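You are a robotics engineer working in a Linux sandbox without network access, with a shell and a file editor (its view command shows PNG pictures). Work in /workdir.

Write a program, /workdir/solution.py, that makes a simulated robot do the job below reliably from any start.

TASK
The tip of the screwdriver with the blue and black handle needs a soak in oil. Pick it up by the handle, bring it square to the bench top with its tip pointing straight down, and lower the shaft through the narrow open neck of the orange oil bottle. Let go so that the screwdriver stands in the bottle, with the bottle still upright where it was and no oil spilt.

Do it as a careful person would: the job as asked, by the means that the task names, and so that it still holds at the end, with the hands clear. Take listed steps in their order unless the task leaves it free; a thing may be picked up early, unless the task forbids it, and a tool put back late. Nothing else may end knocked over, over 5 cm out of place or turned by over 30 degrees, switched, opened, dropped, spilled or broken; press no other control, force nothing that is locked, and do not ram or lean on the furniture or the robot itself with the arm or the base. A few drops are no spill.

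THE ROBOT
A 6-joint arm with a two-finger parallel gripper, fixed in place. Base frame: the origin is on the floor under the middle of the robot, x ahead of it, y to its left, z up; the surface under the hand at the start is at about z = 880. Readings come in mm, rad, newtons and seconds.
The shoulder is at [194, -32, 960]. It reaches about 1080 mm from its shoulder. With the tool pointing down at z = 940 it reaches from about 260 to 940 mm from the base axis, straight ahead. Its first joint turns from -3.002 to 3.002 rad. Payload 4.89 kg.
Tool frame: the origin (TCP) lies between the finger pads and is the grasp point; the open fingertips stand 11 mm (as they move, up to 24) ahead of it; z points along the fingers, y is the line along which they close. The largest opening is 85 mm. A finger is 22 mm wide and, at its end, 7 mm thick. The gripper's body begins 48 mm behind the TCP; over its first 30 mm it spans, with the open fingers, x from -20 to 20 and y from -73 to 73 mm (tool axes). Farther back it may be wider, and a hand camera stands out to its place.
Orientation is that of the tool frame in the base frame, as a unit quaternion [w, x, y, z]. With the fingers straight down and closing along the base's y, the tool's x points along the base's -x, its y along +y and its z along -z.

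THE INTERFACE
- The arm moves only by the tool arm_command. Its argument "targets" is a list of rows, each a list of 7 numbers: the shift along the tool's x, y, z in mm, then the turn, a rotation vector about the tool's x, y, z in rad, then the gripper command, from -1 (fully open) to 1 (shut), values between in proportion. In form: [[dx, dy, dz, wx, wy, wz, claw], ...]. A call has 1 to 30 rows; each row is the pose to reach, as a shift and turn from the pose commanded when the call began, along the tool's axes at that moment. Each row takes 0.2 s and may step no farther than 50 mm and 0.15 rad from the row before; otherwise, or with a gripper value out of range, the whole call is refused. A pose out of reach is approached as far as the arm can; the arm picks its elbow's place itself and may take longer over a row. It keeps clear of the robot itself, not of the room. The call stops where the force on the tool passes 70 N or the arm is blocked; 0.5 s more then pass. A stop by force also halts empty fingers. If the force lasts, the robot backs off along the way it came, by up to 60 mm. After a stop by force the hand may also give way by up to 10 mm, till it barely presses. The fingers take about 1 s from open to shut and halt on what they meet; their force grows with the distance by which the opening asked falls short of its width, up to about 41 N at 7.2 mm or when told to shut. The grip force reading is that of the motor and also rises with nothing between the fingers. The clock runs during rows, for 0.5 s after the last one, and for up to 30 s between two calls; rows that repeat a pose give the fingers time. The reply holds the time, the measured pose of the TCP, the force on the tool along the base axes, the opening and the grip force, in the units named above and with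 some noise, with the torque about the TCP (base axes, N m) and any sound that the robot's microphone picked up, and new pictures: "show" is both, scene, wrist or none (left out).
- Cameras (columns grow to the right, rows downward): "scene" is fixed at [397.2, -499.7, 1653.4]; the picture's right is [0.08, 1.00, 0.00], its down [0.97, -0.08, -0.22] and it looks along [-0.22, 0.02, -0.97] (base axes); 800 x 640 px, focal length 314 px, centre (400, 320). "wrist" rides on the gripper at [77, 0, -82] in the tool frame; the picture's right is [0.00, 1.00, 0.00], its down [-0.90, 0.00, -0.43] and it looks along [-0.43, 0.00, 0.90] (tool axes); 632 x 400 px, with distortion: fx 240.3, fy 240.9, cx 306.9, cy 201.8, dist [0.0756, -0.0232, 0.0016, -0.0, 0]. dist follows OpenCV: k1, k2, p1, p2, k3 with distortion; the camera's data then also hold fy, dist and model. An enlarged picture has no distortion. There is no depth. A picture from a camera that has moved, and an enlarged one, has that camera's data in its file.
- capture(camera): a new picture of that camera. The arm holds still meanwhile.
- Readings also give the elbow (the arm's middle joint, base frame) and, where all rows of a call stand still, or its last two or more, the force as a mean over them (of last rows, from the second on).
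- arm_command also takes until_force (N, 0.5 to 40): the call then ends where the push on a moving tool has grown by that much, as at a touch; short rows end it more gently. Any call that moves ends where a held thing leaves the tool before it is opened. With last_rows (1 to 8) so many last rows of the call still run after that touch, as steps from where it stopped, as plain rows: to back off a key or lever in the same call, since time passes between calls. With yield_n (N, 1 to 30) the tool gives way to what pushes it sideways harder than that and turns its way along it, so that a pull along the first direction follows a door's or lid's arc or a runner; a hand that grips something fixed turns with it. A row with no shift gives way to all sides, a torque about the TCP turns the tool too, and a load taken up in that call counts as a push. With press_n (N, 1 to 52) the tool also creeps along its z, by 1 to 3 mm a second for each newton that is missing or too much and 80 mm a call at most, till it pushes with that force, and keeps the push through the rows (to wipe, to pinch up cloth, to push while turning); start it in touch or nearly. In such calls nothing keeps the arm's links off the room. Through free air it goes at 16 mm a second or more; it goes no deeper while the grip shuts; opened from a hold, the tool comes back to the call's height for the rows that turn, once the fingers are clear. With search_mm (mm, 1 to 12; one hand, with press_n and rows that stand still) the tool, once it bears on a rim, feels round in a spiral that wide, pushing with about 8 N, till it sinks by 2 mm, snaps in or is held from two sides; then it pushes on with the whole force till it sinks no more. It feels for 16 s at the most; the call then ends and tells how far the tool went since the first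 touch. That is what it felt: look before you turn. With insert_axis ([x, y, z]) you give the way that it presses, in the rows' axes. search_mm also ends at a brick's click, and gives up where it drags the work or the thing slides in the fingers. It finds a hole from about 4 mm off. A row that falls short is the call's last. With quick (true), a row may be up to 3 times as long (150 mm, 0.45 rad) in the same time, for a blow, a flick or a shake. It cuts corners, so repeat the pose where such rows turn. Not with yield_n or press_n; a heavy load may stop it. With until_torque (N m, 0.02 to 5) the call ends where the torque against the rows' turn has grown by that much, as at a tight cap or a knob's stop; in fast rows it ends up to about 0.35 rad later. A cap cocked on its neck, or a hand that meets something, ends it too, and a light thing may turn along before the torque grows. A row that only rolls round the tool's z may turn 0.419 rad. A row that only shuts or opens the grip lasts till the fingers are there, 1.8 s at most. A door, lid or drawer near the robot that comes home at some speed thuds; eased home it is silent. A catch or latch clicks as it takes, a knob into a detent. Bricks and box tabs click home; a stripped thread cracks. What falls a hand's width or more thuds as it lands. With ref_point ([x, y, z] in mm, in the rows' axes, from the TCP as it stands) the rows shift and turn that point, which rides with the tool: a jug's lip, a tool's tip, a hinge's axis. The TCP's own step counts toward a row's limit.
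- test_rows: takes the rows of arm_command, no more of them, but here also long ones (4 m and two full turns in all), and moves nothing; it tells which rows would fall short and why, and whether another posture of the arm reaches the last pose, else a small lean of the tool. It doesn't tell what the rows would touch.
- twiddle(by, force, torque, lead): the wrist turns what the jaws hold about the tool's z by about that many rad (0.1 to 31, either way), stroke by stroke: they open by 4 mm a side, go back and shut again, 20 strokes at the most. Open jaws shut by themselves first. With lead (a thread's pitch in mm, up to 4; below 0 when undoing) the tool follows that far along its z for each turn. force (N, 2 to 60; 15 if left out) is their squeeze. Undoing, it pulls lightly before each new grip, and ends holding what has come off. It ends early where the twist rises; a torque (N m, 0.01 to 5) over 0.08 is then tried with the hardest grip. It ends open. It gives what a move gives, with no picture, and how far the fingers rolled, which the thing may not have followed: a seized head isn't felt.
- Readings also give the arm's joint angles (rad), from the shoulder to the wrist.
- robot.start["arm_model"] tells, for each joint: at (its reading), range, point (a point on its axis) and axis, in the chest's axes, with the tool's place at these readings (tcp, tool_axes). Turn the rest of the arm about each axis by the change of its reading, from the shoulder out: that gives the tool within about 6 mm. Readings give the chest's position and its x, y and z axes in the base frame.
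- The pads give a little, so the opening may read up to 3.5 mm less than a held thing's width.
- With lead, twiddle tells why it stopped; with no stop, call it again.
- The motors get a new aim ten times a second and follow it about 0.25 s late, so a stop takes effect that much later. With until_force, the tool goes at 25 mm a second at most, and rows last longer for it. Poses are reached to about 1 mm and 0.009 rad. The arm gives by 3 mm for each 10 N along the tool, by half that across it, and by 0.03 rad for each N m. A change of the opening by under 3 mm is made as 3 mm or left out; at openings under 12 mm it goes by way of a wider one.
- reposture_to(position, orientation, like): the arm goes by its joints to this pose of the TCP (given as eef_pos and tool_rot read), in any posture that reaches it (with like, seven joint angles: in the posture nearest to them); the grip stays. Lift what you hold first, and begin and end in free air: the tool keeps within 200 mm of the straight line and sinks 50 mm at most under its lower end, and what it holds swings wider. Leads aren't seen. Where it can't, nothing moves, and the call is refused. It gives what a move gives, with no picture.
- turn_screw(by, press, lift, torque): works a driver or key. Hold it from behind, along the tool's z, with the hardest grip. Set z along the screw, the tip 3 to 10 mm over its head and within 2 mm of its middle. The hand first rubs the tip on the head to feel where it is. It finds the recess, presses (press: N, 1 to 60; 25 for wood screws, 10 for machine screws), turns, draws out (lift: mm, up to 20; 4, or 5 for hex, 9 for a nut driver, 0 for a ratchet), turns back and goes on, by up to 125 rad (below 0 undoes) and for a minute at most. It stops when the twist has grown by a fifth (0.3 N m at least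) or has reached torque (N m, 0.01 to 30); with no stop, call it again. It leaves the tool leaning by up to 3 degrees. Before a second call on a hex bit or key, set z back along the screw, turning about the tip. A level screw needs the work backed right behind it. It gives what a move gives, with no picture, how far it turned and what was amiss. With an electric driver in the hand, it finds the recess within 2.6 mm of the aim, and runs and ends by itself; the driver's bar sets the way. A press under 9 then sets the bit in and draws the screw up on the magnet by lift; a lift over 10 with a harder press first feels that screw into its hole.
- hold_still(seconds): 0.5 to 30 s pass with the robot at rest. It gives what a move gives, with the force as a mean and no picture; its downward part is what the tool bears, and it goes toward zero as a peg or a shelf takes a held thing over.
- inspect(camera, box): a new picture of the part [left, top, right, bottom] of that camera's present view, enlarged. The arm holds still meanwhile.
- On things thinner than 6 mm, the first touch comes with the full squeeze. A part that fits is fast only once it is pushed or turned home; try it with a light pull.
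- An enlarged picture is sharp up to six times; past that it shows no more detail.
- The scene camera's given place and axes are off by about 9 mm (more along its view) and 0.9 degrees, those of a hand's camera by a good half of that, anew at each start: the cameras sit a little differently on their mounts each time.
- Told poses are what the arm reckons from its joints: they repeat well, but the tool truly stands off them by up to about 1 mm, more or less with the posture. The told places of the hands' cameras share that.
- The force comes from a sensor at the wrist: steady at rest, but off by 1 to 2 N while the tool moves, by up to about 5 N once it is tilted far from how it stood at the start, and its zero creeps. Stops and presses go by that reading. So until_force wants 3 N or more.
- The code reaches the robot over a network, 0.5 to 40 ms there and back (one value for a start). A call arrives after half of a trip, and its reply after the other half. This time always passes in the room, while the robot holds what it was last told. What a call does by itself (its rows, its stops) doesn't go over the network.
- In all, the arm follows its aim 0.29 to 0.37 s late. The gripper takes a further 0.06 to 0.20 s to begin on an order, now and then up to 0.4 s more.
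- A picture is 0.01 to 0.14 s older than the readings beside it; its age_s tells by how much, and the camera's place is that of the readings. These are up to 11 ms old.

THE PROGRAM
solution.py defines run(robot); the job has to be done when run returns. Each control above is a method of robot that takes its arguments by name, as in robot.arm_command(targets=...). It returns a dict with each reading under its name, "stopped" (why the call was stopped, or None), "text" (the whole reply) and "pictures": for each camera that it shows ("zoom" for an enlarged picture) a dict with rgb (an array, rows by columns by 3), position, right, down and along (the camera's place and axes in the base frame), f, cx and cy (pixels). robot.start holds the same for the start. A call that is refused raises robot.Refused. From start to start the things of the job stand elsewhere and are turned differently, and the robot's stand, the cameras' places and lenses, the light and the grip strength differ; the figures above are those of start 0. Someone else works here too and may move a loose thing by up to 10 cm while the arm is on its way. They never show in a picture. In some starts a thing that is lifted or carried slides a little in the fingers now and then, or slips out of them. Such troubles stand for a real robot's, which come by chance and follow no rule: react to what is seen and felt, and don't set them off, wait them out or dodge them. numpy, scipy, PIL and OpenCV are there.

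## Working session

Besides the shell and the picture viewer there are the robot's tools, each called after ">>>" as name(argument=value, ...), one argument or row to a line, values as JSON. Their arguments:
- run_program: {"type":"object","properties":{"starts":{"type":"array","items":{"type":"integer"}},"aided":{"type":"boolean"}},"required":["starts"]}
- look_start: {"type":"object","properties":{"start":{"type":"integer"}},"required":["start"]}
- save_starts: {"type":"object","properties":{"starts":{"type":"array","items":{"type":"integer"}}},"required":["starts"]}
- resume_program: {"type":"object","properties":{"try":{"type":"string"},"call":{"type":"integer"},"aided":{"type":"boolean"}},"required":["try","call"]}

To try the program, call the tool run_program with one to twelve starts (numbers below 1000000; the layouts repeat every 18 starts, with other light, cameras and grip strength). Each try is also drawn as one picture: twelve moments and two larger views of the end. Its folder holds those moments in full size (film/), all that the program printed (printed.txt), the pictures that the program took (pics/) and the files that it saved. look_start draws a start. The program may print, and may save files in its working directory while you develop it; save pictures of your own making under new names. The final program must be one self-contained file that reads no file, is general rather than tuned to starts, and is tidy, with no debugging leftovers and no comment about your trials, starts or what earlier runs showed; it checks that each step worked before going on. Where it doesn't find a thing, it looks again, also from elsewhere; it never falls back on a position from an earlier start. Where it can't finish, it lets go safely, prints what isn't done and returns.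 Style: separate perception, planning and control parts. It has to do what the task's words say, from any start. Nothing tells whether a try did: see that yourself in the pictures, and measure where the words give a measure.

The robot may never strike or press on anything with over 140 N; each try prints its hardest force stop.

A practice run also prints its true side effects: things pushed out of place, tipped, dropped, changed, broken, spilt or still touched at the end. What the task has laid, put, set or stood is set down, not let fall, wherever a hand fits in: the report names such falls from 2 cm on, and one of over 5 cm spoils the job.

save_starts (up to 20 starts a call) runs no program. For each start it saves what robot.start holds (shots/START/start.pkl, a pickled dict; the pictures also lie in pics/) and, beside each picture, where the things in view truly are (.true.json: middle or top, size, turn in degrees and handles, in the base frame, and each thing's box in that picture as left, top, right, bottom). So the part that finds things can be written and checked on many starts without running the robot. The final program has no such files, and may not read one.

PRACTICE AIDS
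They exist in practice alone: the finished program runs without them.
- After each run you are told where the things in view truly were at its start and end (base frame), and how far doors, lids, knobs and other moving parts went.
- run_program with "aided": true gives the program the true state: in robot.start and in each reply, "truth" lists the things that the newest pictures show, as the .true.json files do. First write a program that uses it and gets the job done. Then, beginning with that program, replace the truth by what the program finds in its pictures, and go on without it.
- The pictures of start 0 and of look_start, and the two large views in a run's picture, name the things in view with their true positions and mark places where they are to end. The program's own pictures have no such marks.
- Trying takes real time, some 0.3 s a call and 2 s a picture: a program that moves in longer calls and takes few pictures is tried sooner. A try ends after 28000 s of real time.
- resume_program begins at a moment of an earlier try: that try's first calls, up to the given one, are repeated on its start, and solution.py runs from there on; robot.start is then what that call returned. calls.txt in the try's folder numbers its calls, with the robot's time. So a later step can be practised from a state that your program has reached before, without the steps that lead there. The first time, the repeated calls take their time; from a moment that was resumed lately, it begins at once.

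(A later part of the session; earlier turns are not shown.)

View /workdir/m0.jpg

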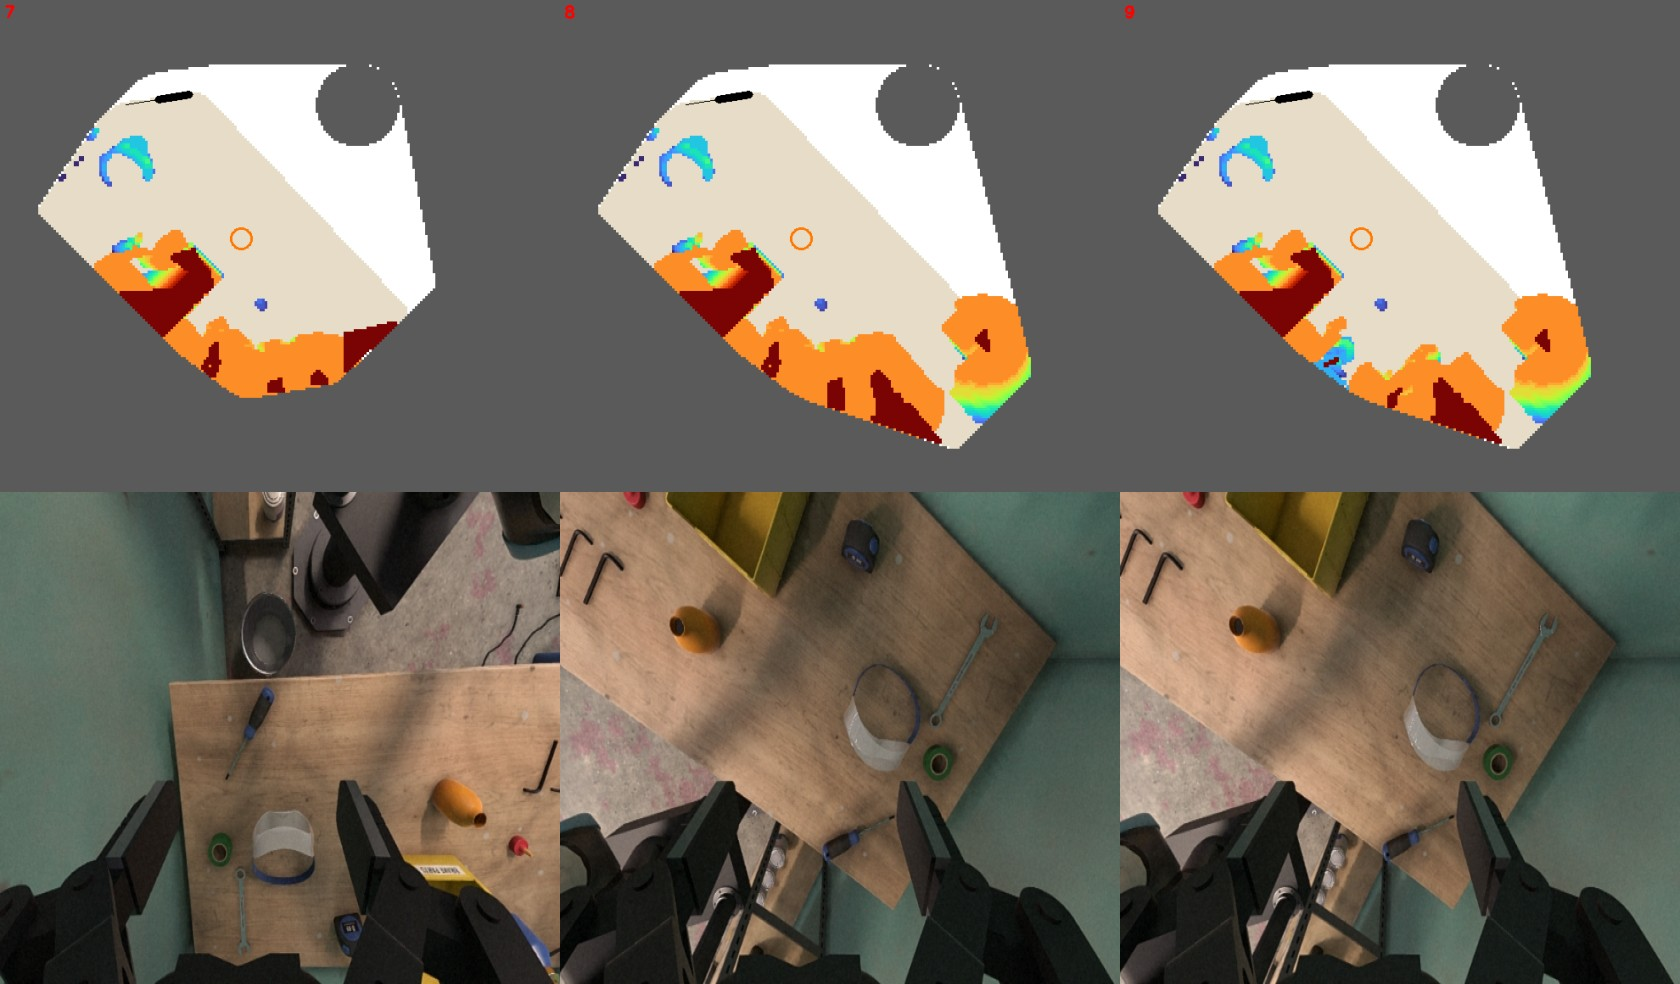

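```bash
cd /workdir && cmp solution.py dev/final_v1.py && echo same && wc -l src/*.py && cat src/a_common.py src/b_vision.py
```

```text
same
  118 src/a_common.py
  307 src/b_vision.py
  315 src/c_find.py
  371 src/d_plan.py
  399 src/e_control.py
 1510 total
"""Stand the blue and black screwdriver, tip down, in the orange oil bottle.

The hand takes the handle from above with its camera on the butt side, so that one
picture later shows both the shaft and the bottle's mouth. Lengths are in mm, angles
in rad, and places in the base frame unless a name says otherwise.
"""
import itertools
from dataclasses import dataclass

import cv2
import numpy as np
from scipy import ndimage
from scipy.optimize import least_squares
from scipy.spatial.distance import cdist
from scipy.spatial.transform import Rotation, Slerp

# ======================================================================================
# Shapes and geometry
# ======================================================================================

UP = np.array([0.0, 0.0, 1.0])
BENCH_Z = 880.0

# Outlines as (place along the axis, radius): the screwdriver from its butt, the bottle
# from its foot.
DRIVER_PROFILE = [(0, 0), (0.3, 5.6), (1.5, 10.3), (4, 13.9), (8, 16.2), (14, 16.7), (44, 16.5),
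                  (54, 15.8), (62, 14.8), (70, 13.3), (78.5, 11.7), (84, 11.3), (89, 11.5),
                  (95, 12), (99, 11.4), (101.7, 9.3), (102.8, 6.1), (103.1, 3), (103.6, 2.9),
                  (199.5, 2.9), (203.7, 0.9), (204, 0)]
DRIVER_LENGTH = 204.0
BLACK_GRIP = (15.3, 78.1)        # the handle is blue before and after this stretch
HANDLE_LENGTH = 103.1
BLACK_TIP = 189.0
BALANCE_POINT = 70.0
REST_PITCH = np.radians(3.4)     # lying on the bench, the tip hangs a little
REST_BUTT_HEIGHT = 18.0

BOTTLE_PROFILE = [(0, 0), (0.1, 26), (1.5, 29.5), (5, 31.7), (10, 32), (52, 32), (60, 31),
                  (68, 27.8), (75, 22), (80, 15.5), (82, 13.4), (93.8, 13.2), (94, 12)]
BOTTLE_HEIGHT = 94.0
BOTTLE_RADIUS = 32.0
MOUTH_RADIUS = 12.0
NECK_BOTTOM = 82.0
BOTTLE_FLOOR = 4.0


def unit(v):
    return v / np.linalg.norm(v, axis=-1, keepdims=True)


def turn(rotation_vector):
    return Rotation.from_rotvec(rotation_vector).as_matrix()


def turn_vector(matrix):
    return Rotation.from_matrix(matrix).as_rotvec()


def heading(yaw):
    """Level unit vector(s) at the given angle(s) from the base's x."""
    return np.stack([np.cos(yaw), np.sin(yaw), np.zeros_like(yaw)], axis=-1)


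def yaw_of(v):
    return np.arctan2(v[..., 1], v[..., 0])


def wrap(angle):
    return (angle + np.pi) % (2 * np.pi) - np.pi


def level_distance(a, b):
    return np.linalg.norm(a[..., :2] - b[..., :2], axis=-1)


@dataclass
class Pose:
    """Place and axes (as columns) of the tool; both may be stacks of poses."""
    place: np.ndarray
    axes: np.ndarray

    def to_base(self, points):
        return self.place[..., None, :] + points @ np.swapaxes(self.axes, -1, -2)

    def to_tool(self, points):
        return (points - self.place) @ self.axes

    def shifted(self, shift):
        return Pose(self.place + shift, self.axes)

    def __getitem__(self, index):
        return Pose(self.place[index], self.axes[index])


@dataclass
class Rod:
    """A round thing: the screwdriver from butt to tip, or the bottle from foot to mouth."""
    origin: np.ndarray
    axis: np.ndarray

    def at(self, along):
        return self.origin + np.multiply.outer(along, self.axis)

    def in_tool(self, tool):
        return Rod(tool.to_tool(self.origin), self.axis @ tool.axes)

    def in_base(self, tool):
        return Rod(tool.place + tool.axes @ self.origin, tool.axes @ self.axis)


def lying_driver(point, along, yaw):
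    """The screwdriver at rest on the bench, with its point `along` over `point`."""
    axis = heading(yaw) * np.cos(REST_PITCH) - UP * np.sin(REST_PITCH)
    butt = point - np.asarray(along)[..., None] * axis
    butt[..., 2] = BENCH_Z + REST_BUTT_HEIGHT
    return Rod(butt, axis)


# ======================================================================================
# Perception: cameras and outline fitting
# ======================================================================================

WOOD_TINT = np.array([0.22, 0.3])        # log red/green, log green/blue
WOOD_LIGHT = 4.8                         # log brightness
PALM_EDGE = (12.0, 0.0, -50.5)           # where the gripper's body bounds its camera's view
BLUE, DARK, ORANGE, SHINY = range(4)     # what tells the inside of an edge from its outside


def wood_tint(red, yellow, light):
    """The tint of the bench's wood, which is the warmest of the large, dull-coloured areas."""
    dull = (abs(red - WOOD_TINT[0]) < 0.15) & (abs(yellow - WOOD_TINT[1]) < 0.2) & (light > 4.2)
    if dull.mean() < 0.04:
        return WOOD_TINT
    tints = np.stack([red[dull], yellow[dull]], axis=1)[::7]
    warmth = tints.sum(axis=1)
    middle = np.percentile(warmth, 85)
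    for _ in range(3):
        alike = abs(warmth - middle) < 0.07
        middle = np.median(warmth[alike])
    return np.median(tints[alike], axis=0)


class View:
    """One picture with its camera, as maps of log colour ratios and log brightness.

    The bench's wood serves as a grey card against the camera's colour cast and exposure.
    """

    def __init__(self, picture, shift=np.zeros(3), twist=np.zeros(3), tint=None):
        self.place = np.asarray(picture["position"], float) + shift
        self.axes = unit(np.array([picture[k] for k in ("right", "down", "along")])) @ turn(twist).T
        self.focal = np.array([picture["f"], picture.get("fy", picture["f"])])
        self.centre = np.array([picture["cx"], picture["cy"]]) - 0.5
        self.distortion = np.asarray(picture.get("dist", np.zeros(5)), float)
        self.size = np.array(picture["rgb"].shape[1::-1])
        logs = np.log(cv2.GaussianBlur(picture["rgb"].astype(np.float32), (0, 0), 0.7) + 6)
        red, yellow = logs[..., 0] - logs[..., 1], logs[..., 1] - logs[..., 2]
        self.light = logs.mean(axis=2)
        self.tint = wood_tint(red, yellow, self.light) if tint is None else tint
        cast = (self.tint - WOOD_TINT).astype(np.float32)
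        self.red, self.yellow = red - cast[0], yellow - cast[1]
        self.warm = self.red + self.yellow
        wood = (abs(self.warm - WOOD_TINT.sum()) < 0.1) & (self.light > 4.2)
        if wood.mean() > 0.04:
            self.light += np.float32(WOOD_LIGHT - np.median(self.light[wood]))

    def depth(self, points):
        return (points - self.place) @ self.axes[2]

    def project(self, points):
        local = (points - self.place) @ self.axes.T
        flat = local[..., :2] / np.maximum(local[..., 2:], 1.0)
        k1, k2, p1, p2 = self.distortion[:4]
        x, y = flat[..., 0], flat[..., 1]
        r2 = np.minimum(x * x + y * y, 3.0)
        gain = 1 + k1 * r2 + k2 * r2 * r2
        bent = np.stack([x * gain + 2 * p1 * x * y + p2 * (r2 + 2 * x * x),
                         y * gain + p1 * (r2 + 2 * y * y) + 2 * p2 * x * y], axis=-1)
        return bent * self.focal + self.centre

    def shows(self, points, border=0):
        pixels = self.project(points)
        within = (pixels >= border) & (pixels <= self.size - 1 - border)
        return within.all(axis=-1) & (self.depth(points) > 10)

    def rays(self, pixels):
        bent = (pixels - self.centre) / self.focal
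        flat = cv2.undistortPoints(bent[:, None], np.eye(3), self.distortion)[:, 0]
        return flat @ self.axes[:2] + self.axes[2]

    def point_at_height(self, pixel, z):
        """Where the pixel's ray comes down to the height z, or None if it doesn't."""
        ray = self.rays(pixel[None])[0]
        if ray[2] > -0.05:
            return None
        return self.place + ray * (z - self.place[2]) / ray[2]

    def read(self, image, pixels):
        return ndimage.map_coordinates(image, [pixels[..., 1], pixels[..., 0]],
                                       output=np.float32, order=1, mode="nearest")

    def box_around(self, points, margin):
        """A box for `inspect` round the points, of this picture's proportions."""
        pixels = self.project(points)
        low, high = pixels.min(axis=0) - margin, pixels.max(axis=0) + margin
        extent = self.size * np.clip(((high - low) / self.size).max(), 1 / 6, 1.0)
        corner = np.clip((low + high - extent) / 2, 0, self.size - extent)
        return [int(v) for v in (*corner, *(corner + extent))]

    def edge_image(self, kind):
        """An image that is higher on the inner side of an edge of that kind."""
        if kind == BLUE:
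            return np.clip(-self.warm, -0.45, 0.5)
        if kind == ORANGE:
            return np.clip(self.yellow, 0.1, 1.0)
        return -self.light


def over_palm(points, eye):
    """How far points stand out of the shadow of the gripper's body, all in the tool frame."""
    slope = (PALM_EDGE[2] - eye[2]) / (eye[0] - PALM_EDGE[0])
    return points[..., 2] - eye[2] - slope * (eye[0] - points[..., 0])


class HandView(View):
    """A picture of the hand camera, whose place is off by `error` (shift and turn, tool axes)."""

    def __init__(self, picture, tool, error=np.zeros(6), tint=None):
        super().__init__(picture, tool.axes @ error[:3], tool.axes @ error[3:], tint)
        self.tool, self.eye = tool, tool.to_tool(self.place)

    def shows(self, points, border=0):
        return super().shows(points, border) & (over_palm(self.tool.to_tool(points), self.eye) > 4)

    def finger_mask(self):
        """The part of the picture that the open hand may cover."""
        mask = np.zeros(self.size[::-1], np.uint8)
        boxes = [((-16, 16), (side * 24, side * 58), (-45, 24)) for side in (-1, 1)]
        boxes += [((-22, 22), (-90, 90), (-60, -42))]
        boxes += [((-22, 22), (side * 40, side * 95), (-60, -15)) for side in (-1, 1)]
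        for box in boxes:
            corners = self.project(self.tool.to_base(np.array(list(itertools.product(*box)), float)))
            cv2.fillConvexPoly(mask, cv2.convexHull(corners.astype(np.int32)), 1)
        return mask > 0

    def wood_mask(self):
        """Pixels that show bare bench, lit or shaded."""
        red, yellow, light = (cv2.GaussianBlur(image, (0, 0), 1)
                              for image in (self.red, self.yellow, self.light))
        shade = np.clip(WOOD_LIGHT - light, 0, 1)
        wood = ((red > 0.13 - 0.15 * shade) & (red < 0.34) & (yellow > 0.19 - 0.06 * shade)
                & (yellow < 0.48) & (light > 3.8))
        return cv2.medianBlur(wood.astype(np.uint8), 5).astype(bool) & ~self.finger_mask()


@dataclass
class Edges:
    """Points on a thing's outline, with outward normals across the line of sight."""
    points: np.ndarray
    normals: np.ndarray
    kinds: np.ndarray
    spreads: np.ndarray      # how far the real shape may stray from the model

    def __getitem__(self, index):
        return Edges(*(part[index] for part in vars(self).values()))

    def __add__(self, other):
        return Edges(*map(np.concatenate, zip(vars(self).values(), vars(other).values())))


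def make_edges(points, normals, kind, spread):
    count = len(points)
    return Edges(points, normals, np.broadcast_to(kind, count), np.broadcast_to(spread, count))


class Lathe:
    """The outline that a shape of revolution shows to a camera."""

    def __init__(self, profile):
        corners = np.array(profile, float)
        self.along, self.radius = corners.T
        length = np.r_[0, np.cumsum(np.linalg.norm(np.diff(corners, axis=0), axis=1))]
        steps = np.arange(0, length[-1], 0.25)
        curve = np.stack([np.interp(steps, length, c) for c in corners.T], axis=1)
        self.curve = ndimage.gaussian_filter1d(curve, 3, axis=0, mode="nearest")
        tangent = unit(np.gradient(self.curve, axis=0))
        self.normal = np.stack([-tangent[:, 1], tangent[:, 0]], axis=1)

    def radius_at(self, along):
        return np.interp(along, self.along, self.radius, left=0, right=0)

    @staticmethod
    def spokes(rod, eye, angles):
        """Unit vectors across the axis; angle 0 faces the eye."""
        side = unit(np.cross(rod.axis, eye - rod.origin))
        return np.outer(np.cos(angles), np.cross(side, rod.axis)) + np.outer(np.sin(angles), side)

    def hides(self, rod, eye, points):
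        """Whether the shape stands between the eye and each point."""
        probes = points[:, None] + unit(eye - points)[:, None] * np.arange(2, 122, 3.0)[:, None]
        along = (probes - rod.origin) @ rod.axis
        off_axis = np.linalg.norm(probes - rod.at(along), axis=-1)
        return (off_axis < self.radius_at(along) - 0.3).any(axis=1)

    def silhouette(self, rod, eye):
        """Visible points where the line of sight grazes: points, normals, places along."""
        eye_along = (eye - rod.origin) @ rod.axis
        eye_off = np.linalg.norm(eye - rod.at(eye_along)) + 1e-6
        along, radius = self.curve.T
        facing = (self.normal[:, 1] * radius + self.normal[:, 0] * (along - eye_along)) / eye_off
        cosine = facing / np.maximum(self.normal[:, 1], 1e-6)
        # Walk the grazing line in even steps, whether it runs along the axis or round it.
        angle = np.arccos(np.clip(cosine, -1, 1))
        step = np.hypot(np.diff(angle) * radius[1:], 0.25 * (np.abs(cosine[1:]) < 1))
        walked = np.r_[0, np.cumsum(step + 1e-9)]
        marks = np.arange(0.5, walked[-1], 1.5)
        angle, along, radius, n_along, n_out = (
            np.tile(np.interp(marks, walked, v), 2) for v in (angle, along, radius, *self.normal.T))
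        spokes = self.spokes(rod, eye, angle * np.repeat([1, -1], len(marks)))
        points = rod.at(along) + radius[:, None] * spokes
        normals = n_along[:, None] * rod.axis + n_out[:, None] * spokes
        seen = ~self.hides(rod, eye, points)
        return points[seen], normals[seen], along[seen]

    def ring(self, rod, eye, along, radius, outward):
        """A circle round the axis; `outward` is (along the axis, away from it)."""
        spokes = self.spokes(rod, eye, np.arange(0, 2 * np.pi, 1.5 / radius))
        points = rod.at(along) + radius * spokes
        normals = unit(np.cross(np.cross(rod.axis, spokes), points - eye))
        sense = np.sum(normals * (outward[0] * rod.axis + outward[1] * spokes), axis=1)
        return points, normals * np.sign(sense)[:, None], spokes


DRIVER = Lathe(DRIVER_PROFILE)
BOTTLE = Lathe(BOTTLE_PROFILE)


def driver_edges(rod, eye):
    points, normals, along = DRIVER.silhouette(rod, eye)
    stretch = np.searchsorted([*BLACK_GRIP, HANDLE_LENGTH, BLACK_TIP], along)
    kinds = np.array([BLUE, DARK, BLUE, SHINY, DARK])[stretch]
    edges = make_edges(points, normals, kinds, np.array([0.9, 0.9, 0.4, 0.8, 0.3])[stretch])
    for place, sense in zip(BLACK_GRIP, (1, -1)):
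        radius = DRIVER.radius_at(place)
        points, normals, spokes = DRIVER.ring(rod, eye, place, radius, (sense, 0))
        seen = (np.sum(spokes * unit(eye - points), axis=1) > 0.2) & ~DRIVER.hides(rod, eye, points)
        edges += make_edges(points[seen], normals[seen], BLUE, 1.2)
    return edges


def bottle_edges(rod, eye):
    """The body's silhouette, and the dark opening that both ends of the neck leave free."""
    points, normals, along = BOTTLE.silhouette(rod, eye)
    clear = ~BOTTLE.hides(rod, 2 * points.mean(axis=0) - eye, points + 1.5 * normals)
    edges = make_edges(points, normals, ORANGE, 0.6)[clear | (along < NECK_BOTTOM - 8)]
    for place, other in ((BOTTLE_HEIGHT, NECK_BOTTOM), (NECK_BOTTOM, BOTTLE_HEIGHT)):
        points, normals, _ = BOTTLE.ring(rod, eye, place, MOUTH_RADIUS, (0, 1))
        rays = points - eye
        crossing = points + rays * ((other - place) / (rays @ rod.axis))[:, None]
        free = np.linalg.norm(crossing - rod.at(other), axis=1) < MOUTH_RADIUS
        edges += make_edges(points[free], -normals[free], ORANGE, 0.4)
    return edges


def find_edges(view, edges, reach):
    """Search `reach` mm to both sides of each outline point for the picture's own edge.

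    Returns the offsets in mm along the normals, and how distinct each edge is (0 to 1).
    """
    pixels = view.project(edges.points)
    across = unit(edges.normals @ view.axes[:2].T)
    per_mm = np.sum((view.project(edges.points + 0.1 * edges.normals) - pixels) * across, axis=1) * 10
    offsets = np.linspace(-reach, reach, 25)
    gap = np.maximum(1.0, per_mm * reach / 12)[:, None, None] * across[:, None]
    line = pixels[:, None] + (offsets * per_mm[:, None])[..., None] * across[:, None]
    sideways = (0.5 * per_mm[:, None] * across[:, ::-1] * [1, -1])[:, None]
    drop = np.zeros(line.shape[:2])
    for kind in np.unique(edges.kinds):
        rows, image = edges.kinds == kind, view.edge_image(kind)
        for side in (-1, 0, 1):
            spots = (line + side * sideways)[rows]
            drop[rows] += view.read(image, spots - gap[rows]) - view.read(image, spots + gap[rows])
        if kind == SHINY:
            drop[rows] = np.abs(drop[rows])
    drop /= 3
    best = np.argmax((drop * (1 - 0.4 * (offsets / reach) ** 2))[:, 1:-1], axis=1) + 1
    before, peak, after = (drop[np.arange(len(best)), best + k] for k in (-1, 0, 1))
    refine = np.clip((after - before) / (2 * np.maximum(2 * peak - before - after, 1e-6)), -1, 1)
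    return offsets[best] + refine * reach / 12, np.clip((peak - 0.04) / 0.12, 0, 1)


def fit_outline(view, outline, rod, pivot, freedom, reaches, frame=np.eye(3)):
    """Move `rod` until its outline lies on the picture's edges.

    `freedom` holds the likely shifts along and turns about the axes of `frame`, the turns
    being about the rod's point `pivot`. Returns the rod and the share of its outline that
    the picture bears out.
    """
    motion, start, support = np.zeros(6), rod, 0.0
    centre = start.at(pivot)
    for reach in reaches:
        edges = outline(rod, view.place)
        edges = edges[view.shows(edges.points, border=2)]
        if len(edges.points) < 15:
            return rod, 0.0
        offsets, distinct = find_edges(view, edges, reach)
        spreads = np.hypot(edges.spreads, 0.4 * view.depth(edges.points) / view.focal[0])
        levers = np.cross(edges.points - rod.at(pivot), edges.normals)
        slopes = np.hstack([edges.normals @ frame, levers @ frame])
        stiffness = np.diag(8.0 / np.square(freedom))    # neighbouring points share their errors
        step = np.zeros(6)
        for scale in (reach / 2, reach / 4, reach / 6, 0):
            misses = offsets - slopes @ step
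            weights = distinct / (spreads ** 2 + scale ** 2)
            weights /= (1 + misses ** 2 / (4 * spreads ** 2 + scale ** 2)) ** 2
            step = np.linalg.solve((slopes.T * weights) @ slopes + stiffness,
                                   (slopes.T * weights) @ offsets - stiffness @ motion)
        motion += step
        axis = turn(frame @ motion[3:]) @ start.axis
        rod = Rod(centre + frame @ motion[:3] - pivot * axis, axis)
        matt = edges.kinds != SHINY
        support = np.mean((distinct * (np.abs(misses) < 2 * spreads))[matt]) if matt.any() else 0.0
    return rod, support
```

```bash
cd /workdir && cat src/c_find.py
```

```text
# ======================================================================================
# Perception: finding the screwdriver and the bottle
# ======================================================================================

# Likely shifts and turns for `fit_outline`
STANDING = (25, 25, 1, 0.002, 0.002, 0.002)
LYING = (12, 12, 1.5, 0.01, 0.01, 0.15)
HELD = (10, 3, 10, 0.02, 0.25, 0.04)


def ramp(values, low, high):
    return np.clip((values - low) / (high - low), 0, 1)


def blob_points(view, mask, least_area, z):
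    """The middles of the mask's patches, taken to lie at the height z, within reach."""
    _, _, stats, centres = cv2.connectedComponentsWithStats(mask.astype(np.uint8))
    points = [view.point_at_height(c, z) for c in centres[1:][stats[1:, -1] >= least_area]]
    return [p for p in points if p is not None and np.linalg.norm(p[:2]) < 1100]


def orange_map(view):
    hue = view.red / np.maximum(view.yellow, 0.05)
    return ramp(view.warm, 0.75, 0.95) * ramp(hue, 0.3, 0.38) * ramp(-hue, -1.3, -1.0)


def find_bottle(view):
    """The upright bottle and how sure that is (0 to 1), or (None, 0)."""
    orange, found = orange_map(view), (None, 0.0)
    for point in blob_points(view, orange > 0.5, 40, BENCH_Z + BOTTLE_HEIGHT / 2):
        guess = Rod(np.append(point[:2], BENCH_Z), UP)
        bottle, support = fit_outline(view, bottle_edges, guess, 0, STANDING, (20, 14, 8, 5, 4))
        outline, normals, along = BOTTLE.silhouette(bottle, view.place)
        outline, normals = (part[along < NECK_BOTTOM - 8] for part in (outline, normals))
        filled = view.read(orange, view.project(outline - 7 * normals)) * view.shows(outline)
        clear = 1 - view.read(orange, view.project(outline + 9 * normals))
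        sure = np.sqrt(support) * np.mean(filled * clear) if support else 0.0
        if sure > max(found[1], 0.45):
            found = (bottle, sure)
    return found


def handle_likeness(view, blue, butts, axes):
    """How much each of the given poses shows blue, black, blue with bench on both sides."""
    sides = unit(np.cross(axes, view.place - butts))
    tops = np.cross(sides, axes)

    def mean(image, places, across):
        along, across = (grid.ravel() for grid in np.meshgrid(places, across))
        height = np.sqrt(np.maximum(DRIVER.radius_at(along) ** 2 - across ** 2, 0))
        points = butts[:, None] + sum(
            v[:, None] * k[:, None] for v, k in ((axes, along), (sides, across), (tops, height)))
        return (view.read(image, view.project(points)) * view.shows(points)).mean(axis=1)

    grip, beside = np.arange(26.0, 70, 7), [-25.0, 25.0]
    contrast = mean(view.light, grip, beside) - mean(view.light, grip, [-6.0, 0.0, 6.0])
    return (mean(blue, [6.0, 10.0], [-6.0, 0.0, 6.0]) * mean(blue, [86.0, 91.0, 96.0], [-3.0, 3.0])
            * ramp(contrast, 0.0, 0.35) * (1 - mean(blue, grip, [0.0]))
            * (1 - mean(blue, [5.0, 50.0, 90.0, 120.0], beside)) ** 2)


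def fit_lying_driver(view, expected, reaches):
    return fit_outline(view, driver_edges, expected, 50, LYING, reaches)


def find_driver(view):
    """The screwdriver lying on the bench and how sure that is (0 to 1), or (None, 0)."""
    blue = ramp(-view.warm, -0.15, 0.1) * ramp(-view.yellow, -0.05, 0.05)
    guesses = []
    for point in blob_points(view, blue > 0.6, 4, BENCH_Z + 22):
        for anchors in ([2, 7, 12], [84, 90, 96, 102]):       # the patch is the butt or the collar
            yaws, anchors = (g.ravel() for g in np.meshgrid(np.arange(0, 2 * np.pi, 0.06), anchors))
            rods = lying_driver(point, anchors, yaws)
            likeness = handle_likeness(view, blue, rods.origin, rods.axis)
            best = np.argmax(likeness)
            guesses.append((likeness[best], Rod(rods.origin[best], rods.axis[best])))
    found = (None, 0.0)
    for likeness, guess in sorted(guesses, key=lambda g: -g[0])[:6]:
        if likeness > 0.03:
            driver, support = fit_lying_driver(view, guess, (12, 9, 7, 5, 4, 3))
            likeness = handle_likeness(view, blue, driver.origin[None], driver.axis[None])[0]
            sure = support * np.sqrt(likeness)
            if sure > max(found[1], 0.5):
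                found = (driver, sure)
    return found


def held_edges(rod, eye):
    """The screwdriver's edges that neither the fingers nor reflections disturb."""
    edges = driver_edges(rod, eye)
    return edges[edges.kinds == BLUE]


def fit_held_driver(view, expected):
    """The screwdriver between the fingers, which may have slid from the expected pose."""
    tool = view.tool
    pivot = (tool.place - expected.origin) @ expected.axis
    found = (expected, 0.0)
    for swing in (0, 0.12, -0.12, 0.25, -0.25, 0.4, -0.4):
        axis = turn(swing * tool.axes[:, 1]) @ expected.axis
        guess = Rod(expected.at(pivot) - pivot * axis, axis)
        fit = fit_outline(view, held_edges, guess, pivot, HELD, (8, 6, 4, 3, 2, 2), tool.axes)
        found = max(found, fit, key=lambda f: f[1])
        if found[1] > 0.7:
            break
    return found


def fit_bottle_past_driver(view, driver, expected):
    """The bottle as it shows between the fingers, behind the held screwdriver."""
    def outline(rod, eye):
        edges = bottle_edges(rod, eye)
        return edges[~DRIVER.hides(driver, eye, edges.points)]

    return fit_outline(view, outline, expected, 0, STANDING, (14, 10, 7, 5, 3, 2, 2))


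def fit_standing_driver(view, bottle):
    """The screwdriver standing in the bottle, leaning whichever way, and its support."""
    def outline(rod, eye):
        edges = driver_edges(rod, eye)
        return edges[(edges.points - rod.origin) @ rod.axis < HANDLE_LENGTH]

    fits = []
    for lean in (np.zeros(3), *heading(np.arange(6) * np.pi / 3)):
        axis = unit(-UP - 0.13 * lean)
        tip = bottle.at(BOTTLE_FLOOR) - 3 * lean
        fits.append(fit_outline(view, outline, Rod(tip - DRIVER_LENGTH * axis, axis), HANDLE_LENGTH,
                                (5, 5, 3, 0.1, 0.1, 0.01), (12, 9, 6, 4, 3, 2)))
    return max(fits, key=lambda fit: fit[1])


def stands_in(view, bottle):
    """Whether the bottle shows upright at about that place, with the screwdriver in it."""
    driver, support = fit_standing_driver(view, bottle)
    seen, upright = fit_bottle_past_driver(view, driver, bottle)
    return support > 0.5 and upright > 0.4 and level_distance(seen.origin, bottle.origin) < 25


# ======================================================================================
# Perception: the hand camera itself, and what stands on the bench
# ======================================================================================

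class HandCamera:
    """The hand camera's colour cast and its offset from its told place, learnt from the bench.

    Marks of the grain seen in several pictures have to fall on the same spot of the top.
    """
    LIKELY = np.array([6, 6, 6, 0.01, 0.01, 0.01])

    def __init__(self):
        self.error = np.zeros(6)         # shift and turn, in tool axes
        self.tints, self.shots, self.pairs = [], [], []

    def view(self, picture, tool):
        return HandView(picture, tool, self.error, np.median(self.tints, axis=0))

    @staticmethod
    def on_bench(shot, marks, error):
        view, rays, _ = shot
        place = view.place + view.tool.axes @ error[:3]
        rays = rays[marks] @ turn(view.tool.axes @ error[3:]).T
        return place[:2] + rays[:, :2] * (BENCH_Z - place[2]) / np.minimum(rays[:, 2:], -0.05)

    def learn(self, picture, tool):
        view = HandView(picture, tool)
        self.tints.append(view.tint)
        grain = np.clip(128 + 500 * (view.light - cv2.GaussianBlur(view.light, (0, 0), 12)), 0, 255)
        on_wood = cv2.blur(view.wood_mask().astype(np.float32), (15, 15)) > 0.6
        marks, looks = cv2.SIFT_create(1500, contrastThreshold=0.02).detectAndCompute(
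            grain.astype(np.uint8), on_wood.astype(np.uint8))
        if len(marks) < 20:
            return
        shot = (view, view.rays(np.array([mark.pt for mark in marks]) - 0.25), looks)
        for earlier in self.shots:
            spots = [self.on_bench(s, slice(None), np.zeros(6)) for s in (shot, earlier)]
            near = (cdist(*spots) < 45).astype(np.uint8)
            matches = [(m[0].queryIdx, m[0].trainIdx)
                       for m in cv2.BFMatcher().knnMatch(looks, earlier[2], 2, mask=near)
                       if len(m) == 2 and m[0].distance < 0.7 * m[1].distance]
            if len(matches) >= 10:
                self.pairs.append((shot, earlier, *np.array(matches).T))
        self.shots.append(shot)
        if self.pairs:
            self.solve()

    def solve(self):
        def misses(error):
            gaps = [self.on_bench(a, i, error) - self.on_bench(b, j, error)
                    for a, b, i, j in self.pairs]
            return np.concatenate([*(gap.ravel() for gap in gaps), 3 * error / self.LIKELY])

        error = np.zeros(6)
        for scale in (8, 3, 1.5):
            error = least_squares(misses, error, loss="cauchy", f_scale=scale, x_scale=self.LIKELY).x
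        if np.all(np.abs(error) < 4 * self.LIKELY):
            self.error = error


class Sight:
    """What one hand camera picture tells about the bench."""

    def __init__(self, view, driver, bottle):
        self.view = view
        self.unhidden = ~view.finger_mask()
        wood = view.wood_mask()
        self.lit_wood = wood & (view.light > 4.3) & (view.yellow > 0.2) & (view.red > 0.13)
        free = wood.astype(np.uint8)
        for shape, rod in ((DRIVER, driver), (BOTTLE, bottle)):
            if rod is not None:
                points, normals, _ = shape.silhouette(rod, view.place)
                corners = view.project(points + 6 * normals).astype(np.int32)
                cv2.fillConvexPoly(free, cv2.convexHull(corners), 1)
        # Pixels whose rays meet nothing but the bench, the screwdriver or the bottle
        self.free = (free > 0) & self.unhidden


class HeightMap:
    """How high things may stand over each spot of the bench, as far as pictures rule out.

    Rays that end on bare bench have crossed free air. What lies beyond the bench counts as
    a wall, but for the gap between the bench and the robot.
    """
    CELL, HALF, TALLEST, WALL = 8.0, 1280.0, 300.0, 2000.0
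    OVERHANG, HIGHEST_OVERHANG = 130.0, 220.0

    def __init__(self, sights, column):
        """`column` is where the arm is mounted."""
        ticks = np.arange(-self.HALF, self.HALF, self.CELL)
        self.spots = np.stack([*np.meshgrid(ticks, ticks, indexing="ij"),
                               np.full((len(ticks),) * 2, BENCH_Z)], axis=-1)
        seen, free, lit = self.votes(sights, self.spots, ("unhidden", "free", "lit_wood"))
        bare = ((lit > 0) & (2 * free > seen)).astype(np.uint8)
        bench = self.outline_of(cv2.morphologyEx(bare, cv2.MORPH_OPEN, self.disc(24)))
        self.inset = cv2.distanceTransform(bench, cv2.DIST_L2, 5) * self.CELL
        mount = level_distance(self.spots, column) < 130
        known = self.with_gap(bench, mount, column) & ~mount

        levels = np.arange(0, self.TALLEST + 1, 10, dtype=np.float32)
        air = self.spots[known][:, None] + np.outer(levels, UP)
        blocked = self.votes(sights, air, ["free"])[0] == 0
        blocked[:, -1] = False
        standing, hanging = np.zeros((2, *bench.shape), np.float32)
        standing[known] = levels[np.argmin(blocked, axis=1)] * bench[known]
        standing = ndimage.grey_opening(standing, 2)
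        # Air that no ray has crossed may hold an overhanging part of a tall thing close by.
        things = ndimage.grey_opening(np.minimum(standing, self.HIGHEST_OVERHANG) * (seen > 0), 4)
        limit = cv2.dilate(things, self.disc(self.OVERHANG))
        hanging[known] = ((levels + 10) * (blocked & (levels < limit[known][:, None]))).max(axis=1)
        self.height = np.where(known, np.maximum(standing, ndimage.grey_opening(hanging, 2)), self.WALL)
        self.widened = {}

    @staticmethod
    def votes(sights, points, masks):
        """For each of the named masks, in how many sights each point falls on it."""
        votes = np.zeros((len(masks), *points.shape[:-1]), int)
        for sight in sights:
            shown = sight.view.shows(points)
            columns, rows = np.rint(sight.view.project(points[shown])).astype(int).T
            for count, mask in zip(votes, masks):
                count[shown] += getattr(sight, mask)[rows, columns]
        return votes

    def disc(self, radius):
        return cv2.getStructuringElement(cv2.MORPH_ELLIPSE, (2 * round(radius / self.CELL) + 1,) * 2)

    @staticmethod
    def outline_of(bare):
        """The convex outline of the bare patches that are not stray ones, filled."""
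        _, labels, stats, _ = cv2.connectedComponentsWithStats(bare)
        areas = np.append(0, stats[1:, -1])
        bench = np.zeros_like(bare)
        if areas.any():
            cells = cv2.findNonZero((areas > 0.15 * areas.max()).astype(np.uint8)[labels])
            cv2.fillConvexPoly(bench, cv2.convexHull(cells), 1)
        return bench

    def with_gap(self, bench, mount, column):
        """The bench, a strip along its front, and the way from there to the arm's mount."""
        region = np.zeros_like(bench)
        if bench.any():
            spots = self.spots[bench > 0]
            front = np.argmin(level_distance(spots, column))
            strip = spots + 120 * heading(yaw_of(column - spots[front]))
            cells = np.stack(self.cells(np.vstack([spots, strip, self.spots[mount]]))[::-1], axis=1)
            cv2.fillConvexPoly(region, cv2.convexHull(cells.astype(np.int32)), 1)
        return region > 0

    def cells(self, points):
        index = np.rint((points[..., :2] + self.HALF) / self.CELL).astype(int)
        index = np.clip(index, 0, len(self.spots) - 1)
        return index[..., 0], index[..., 1]

    def top_within(self, points, radius):
        """The greatest height above the bench within that radius of each point."""
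        if radius not in self.widened:
            self.widened[radius] = cv2.dilate(self.height, self.disc(radius))
        return self.widened[radius][self.cells(points)]

    def from_edge(self, points):
        """How far inside the bench's outline each point is."""
        return self.inset[self.cells(points)]


def latest_sure(finds, heights):
    """Of (thing, sureness) pairs in order of time, the surest at the place last seen."""
    finds = [(rod, sure) for rod, sure in finds if rod and heights.from_edge(rod.at(50.0)) > 0]
    if not finds:
        return None
    surest = max(sure for _, sure in finds)
    last = [rod for rod, sure in finds if sure > 0.7 * surest][-1]
    there = [(rod, sure) for rod, sure in finds if level_distance(rod.origin, last.origin) < 15]
    return max(there, key=lambda find: find[1])[0]
```

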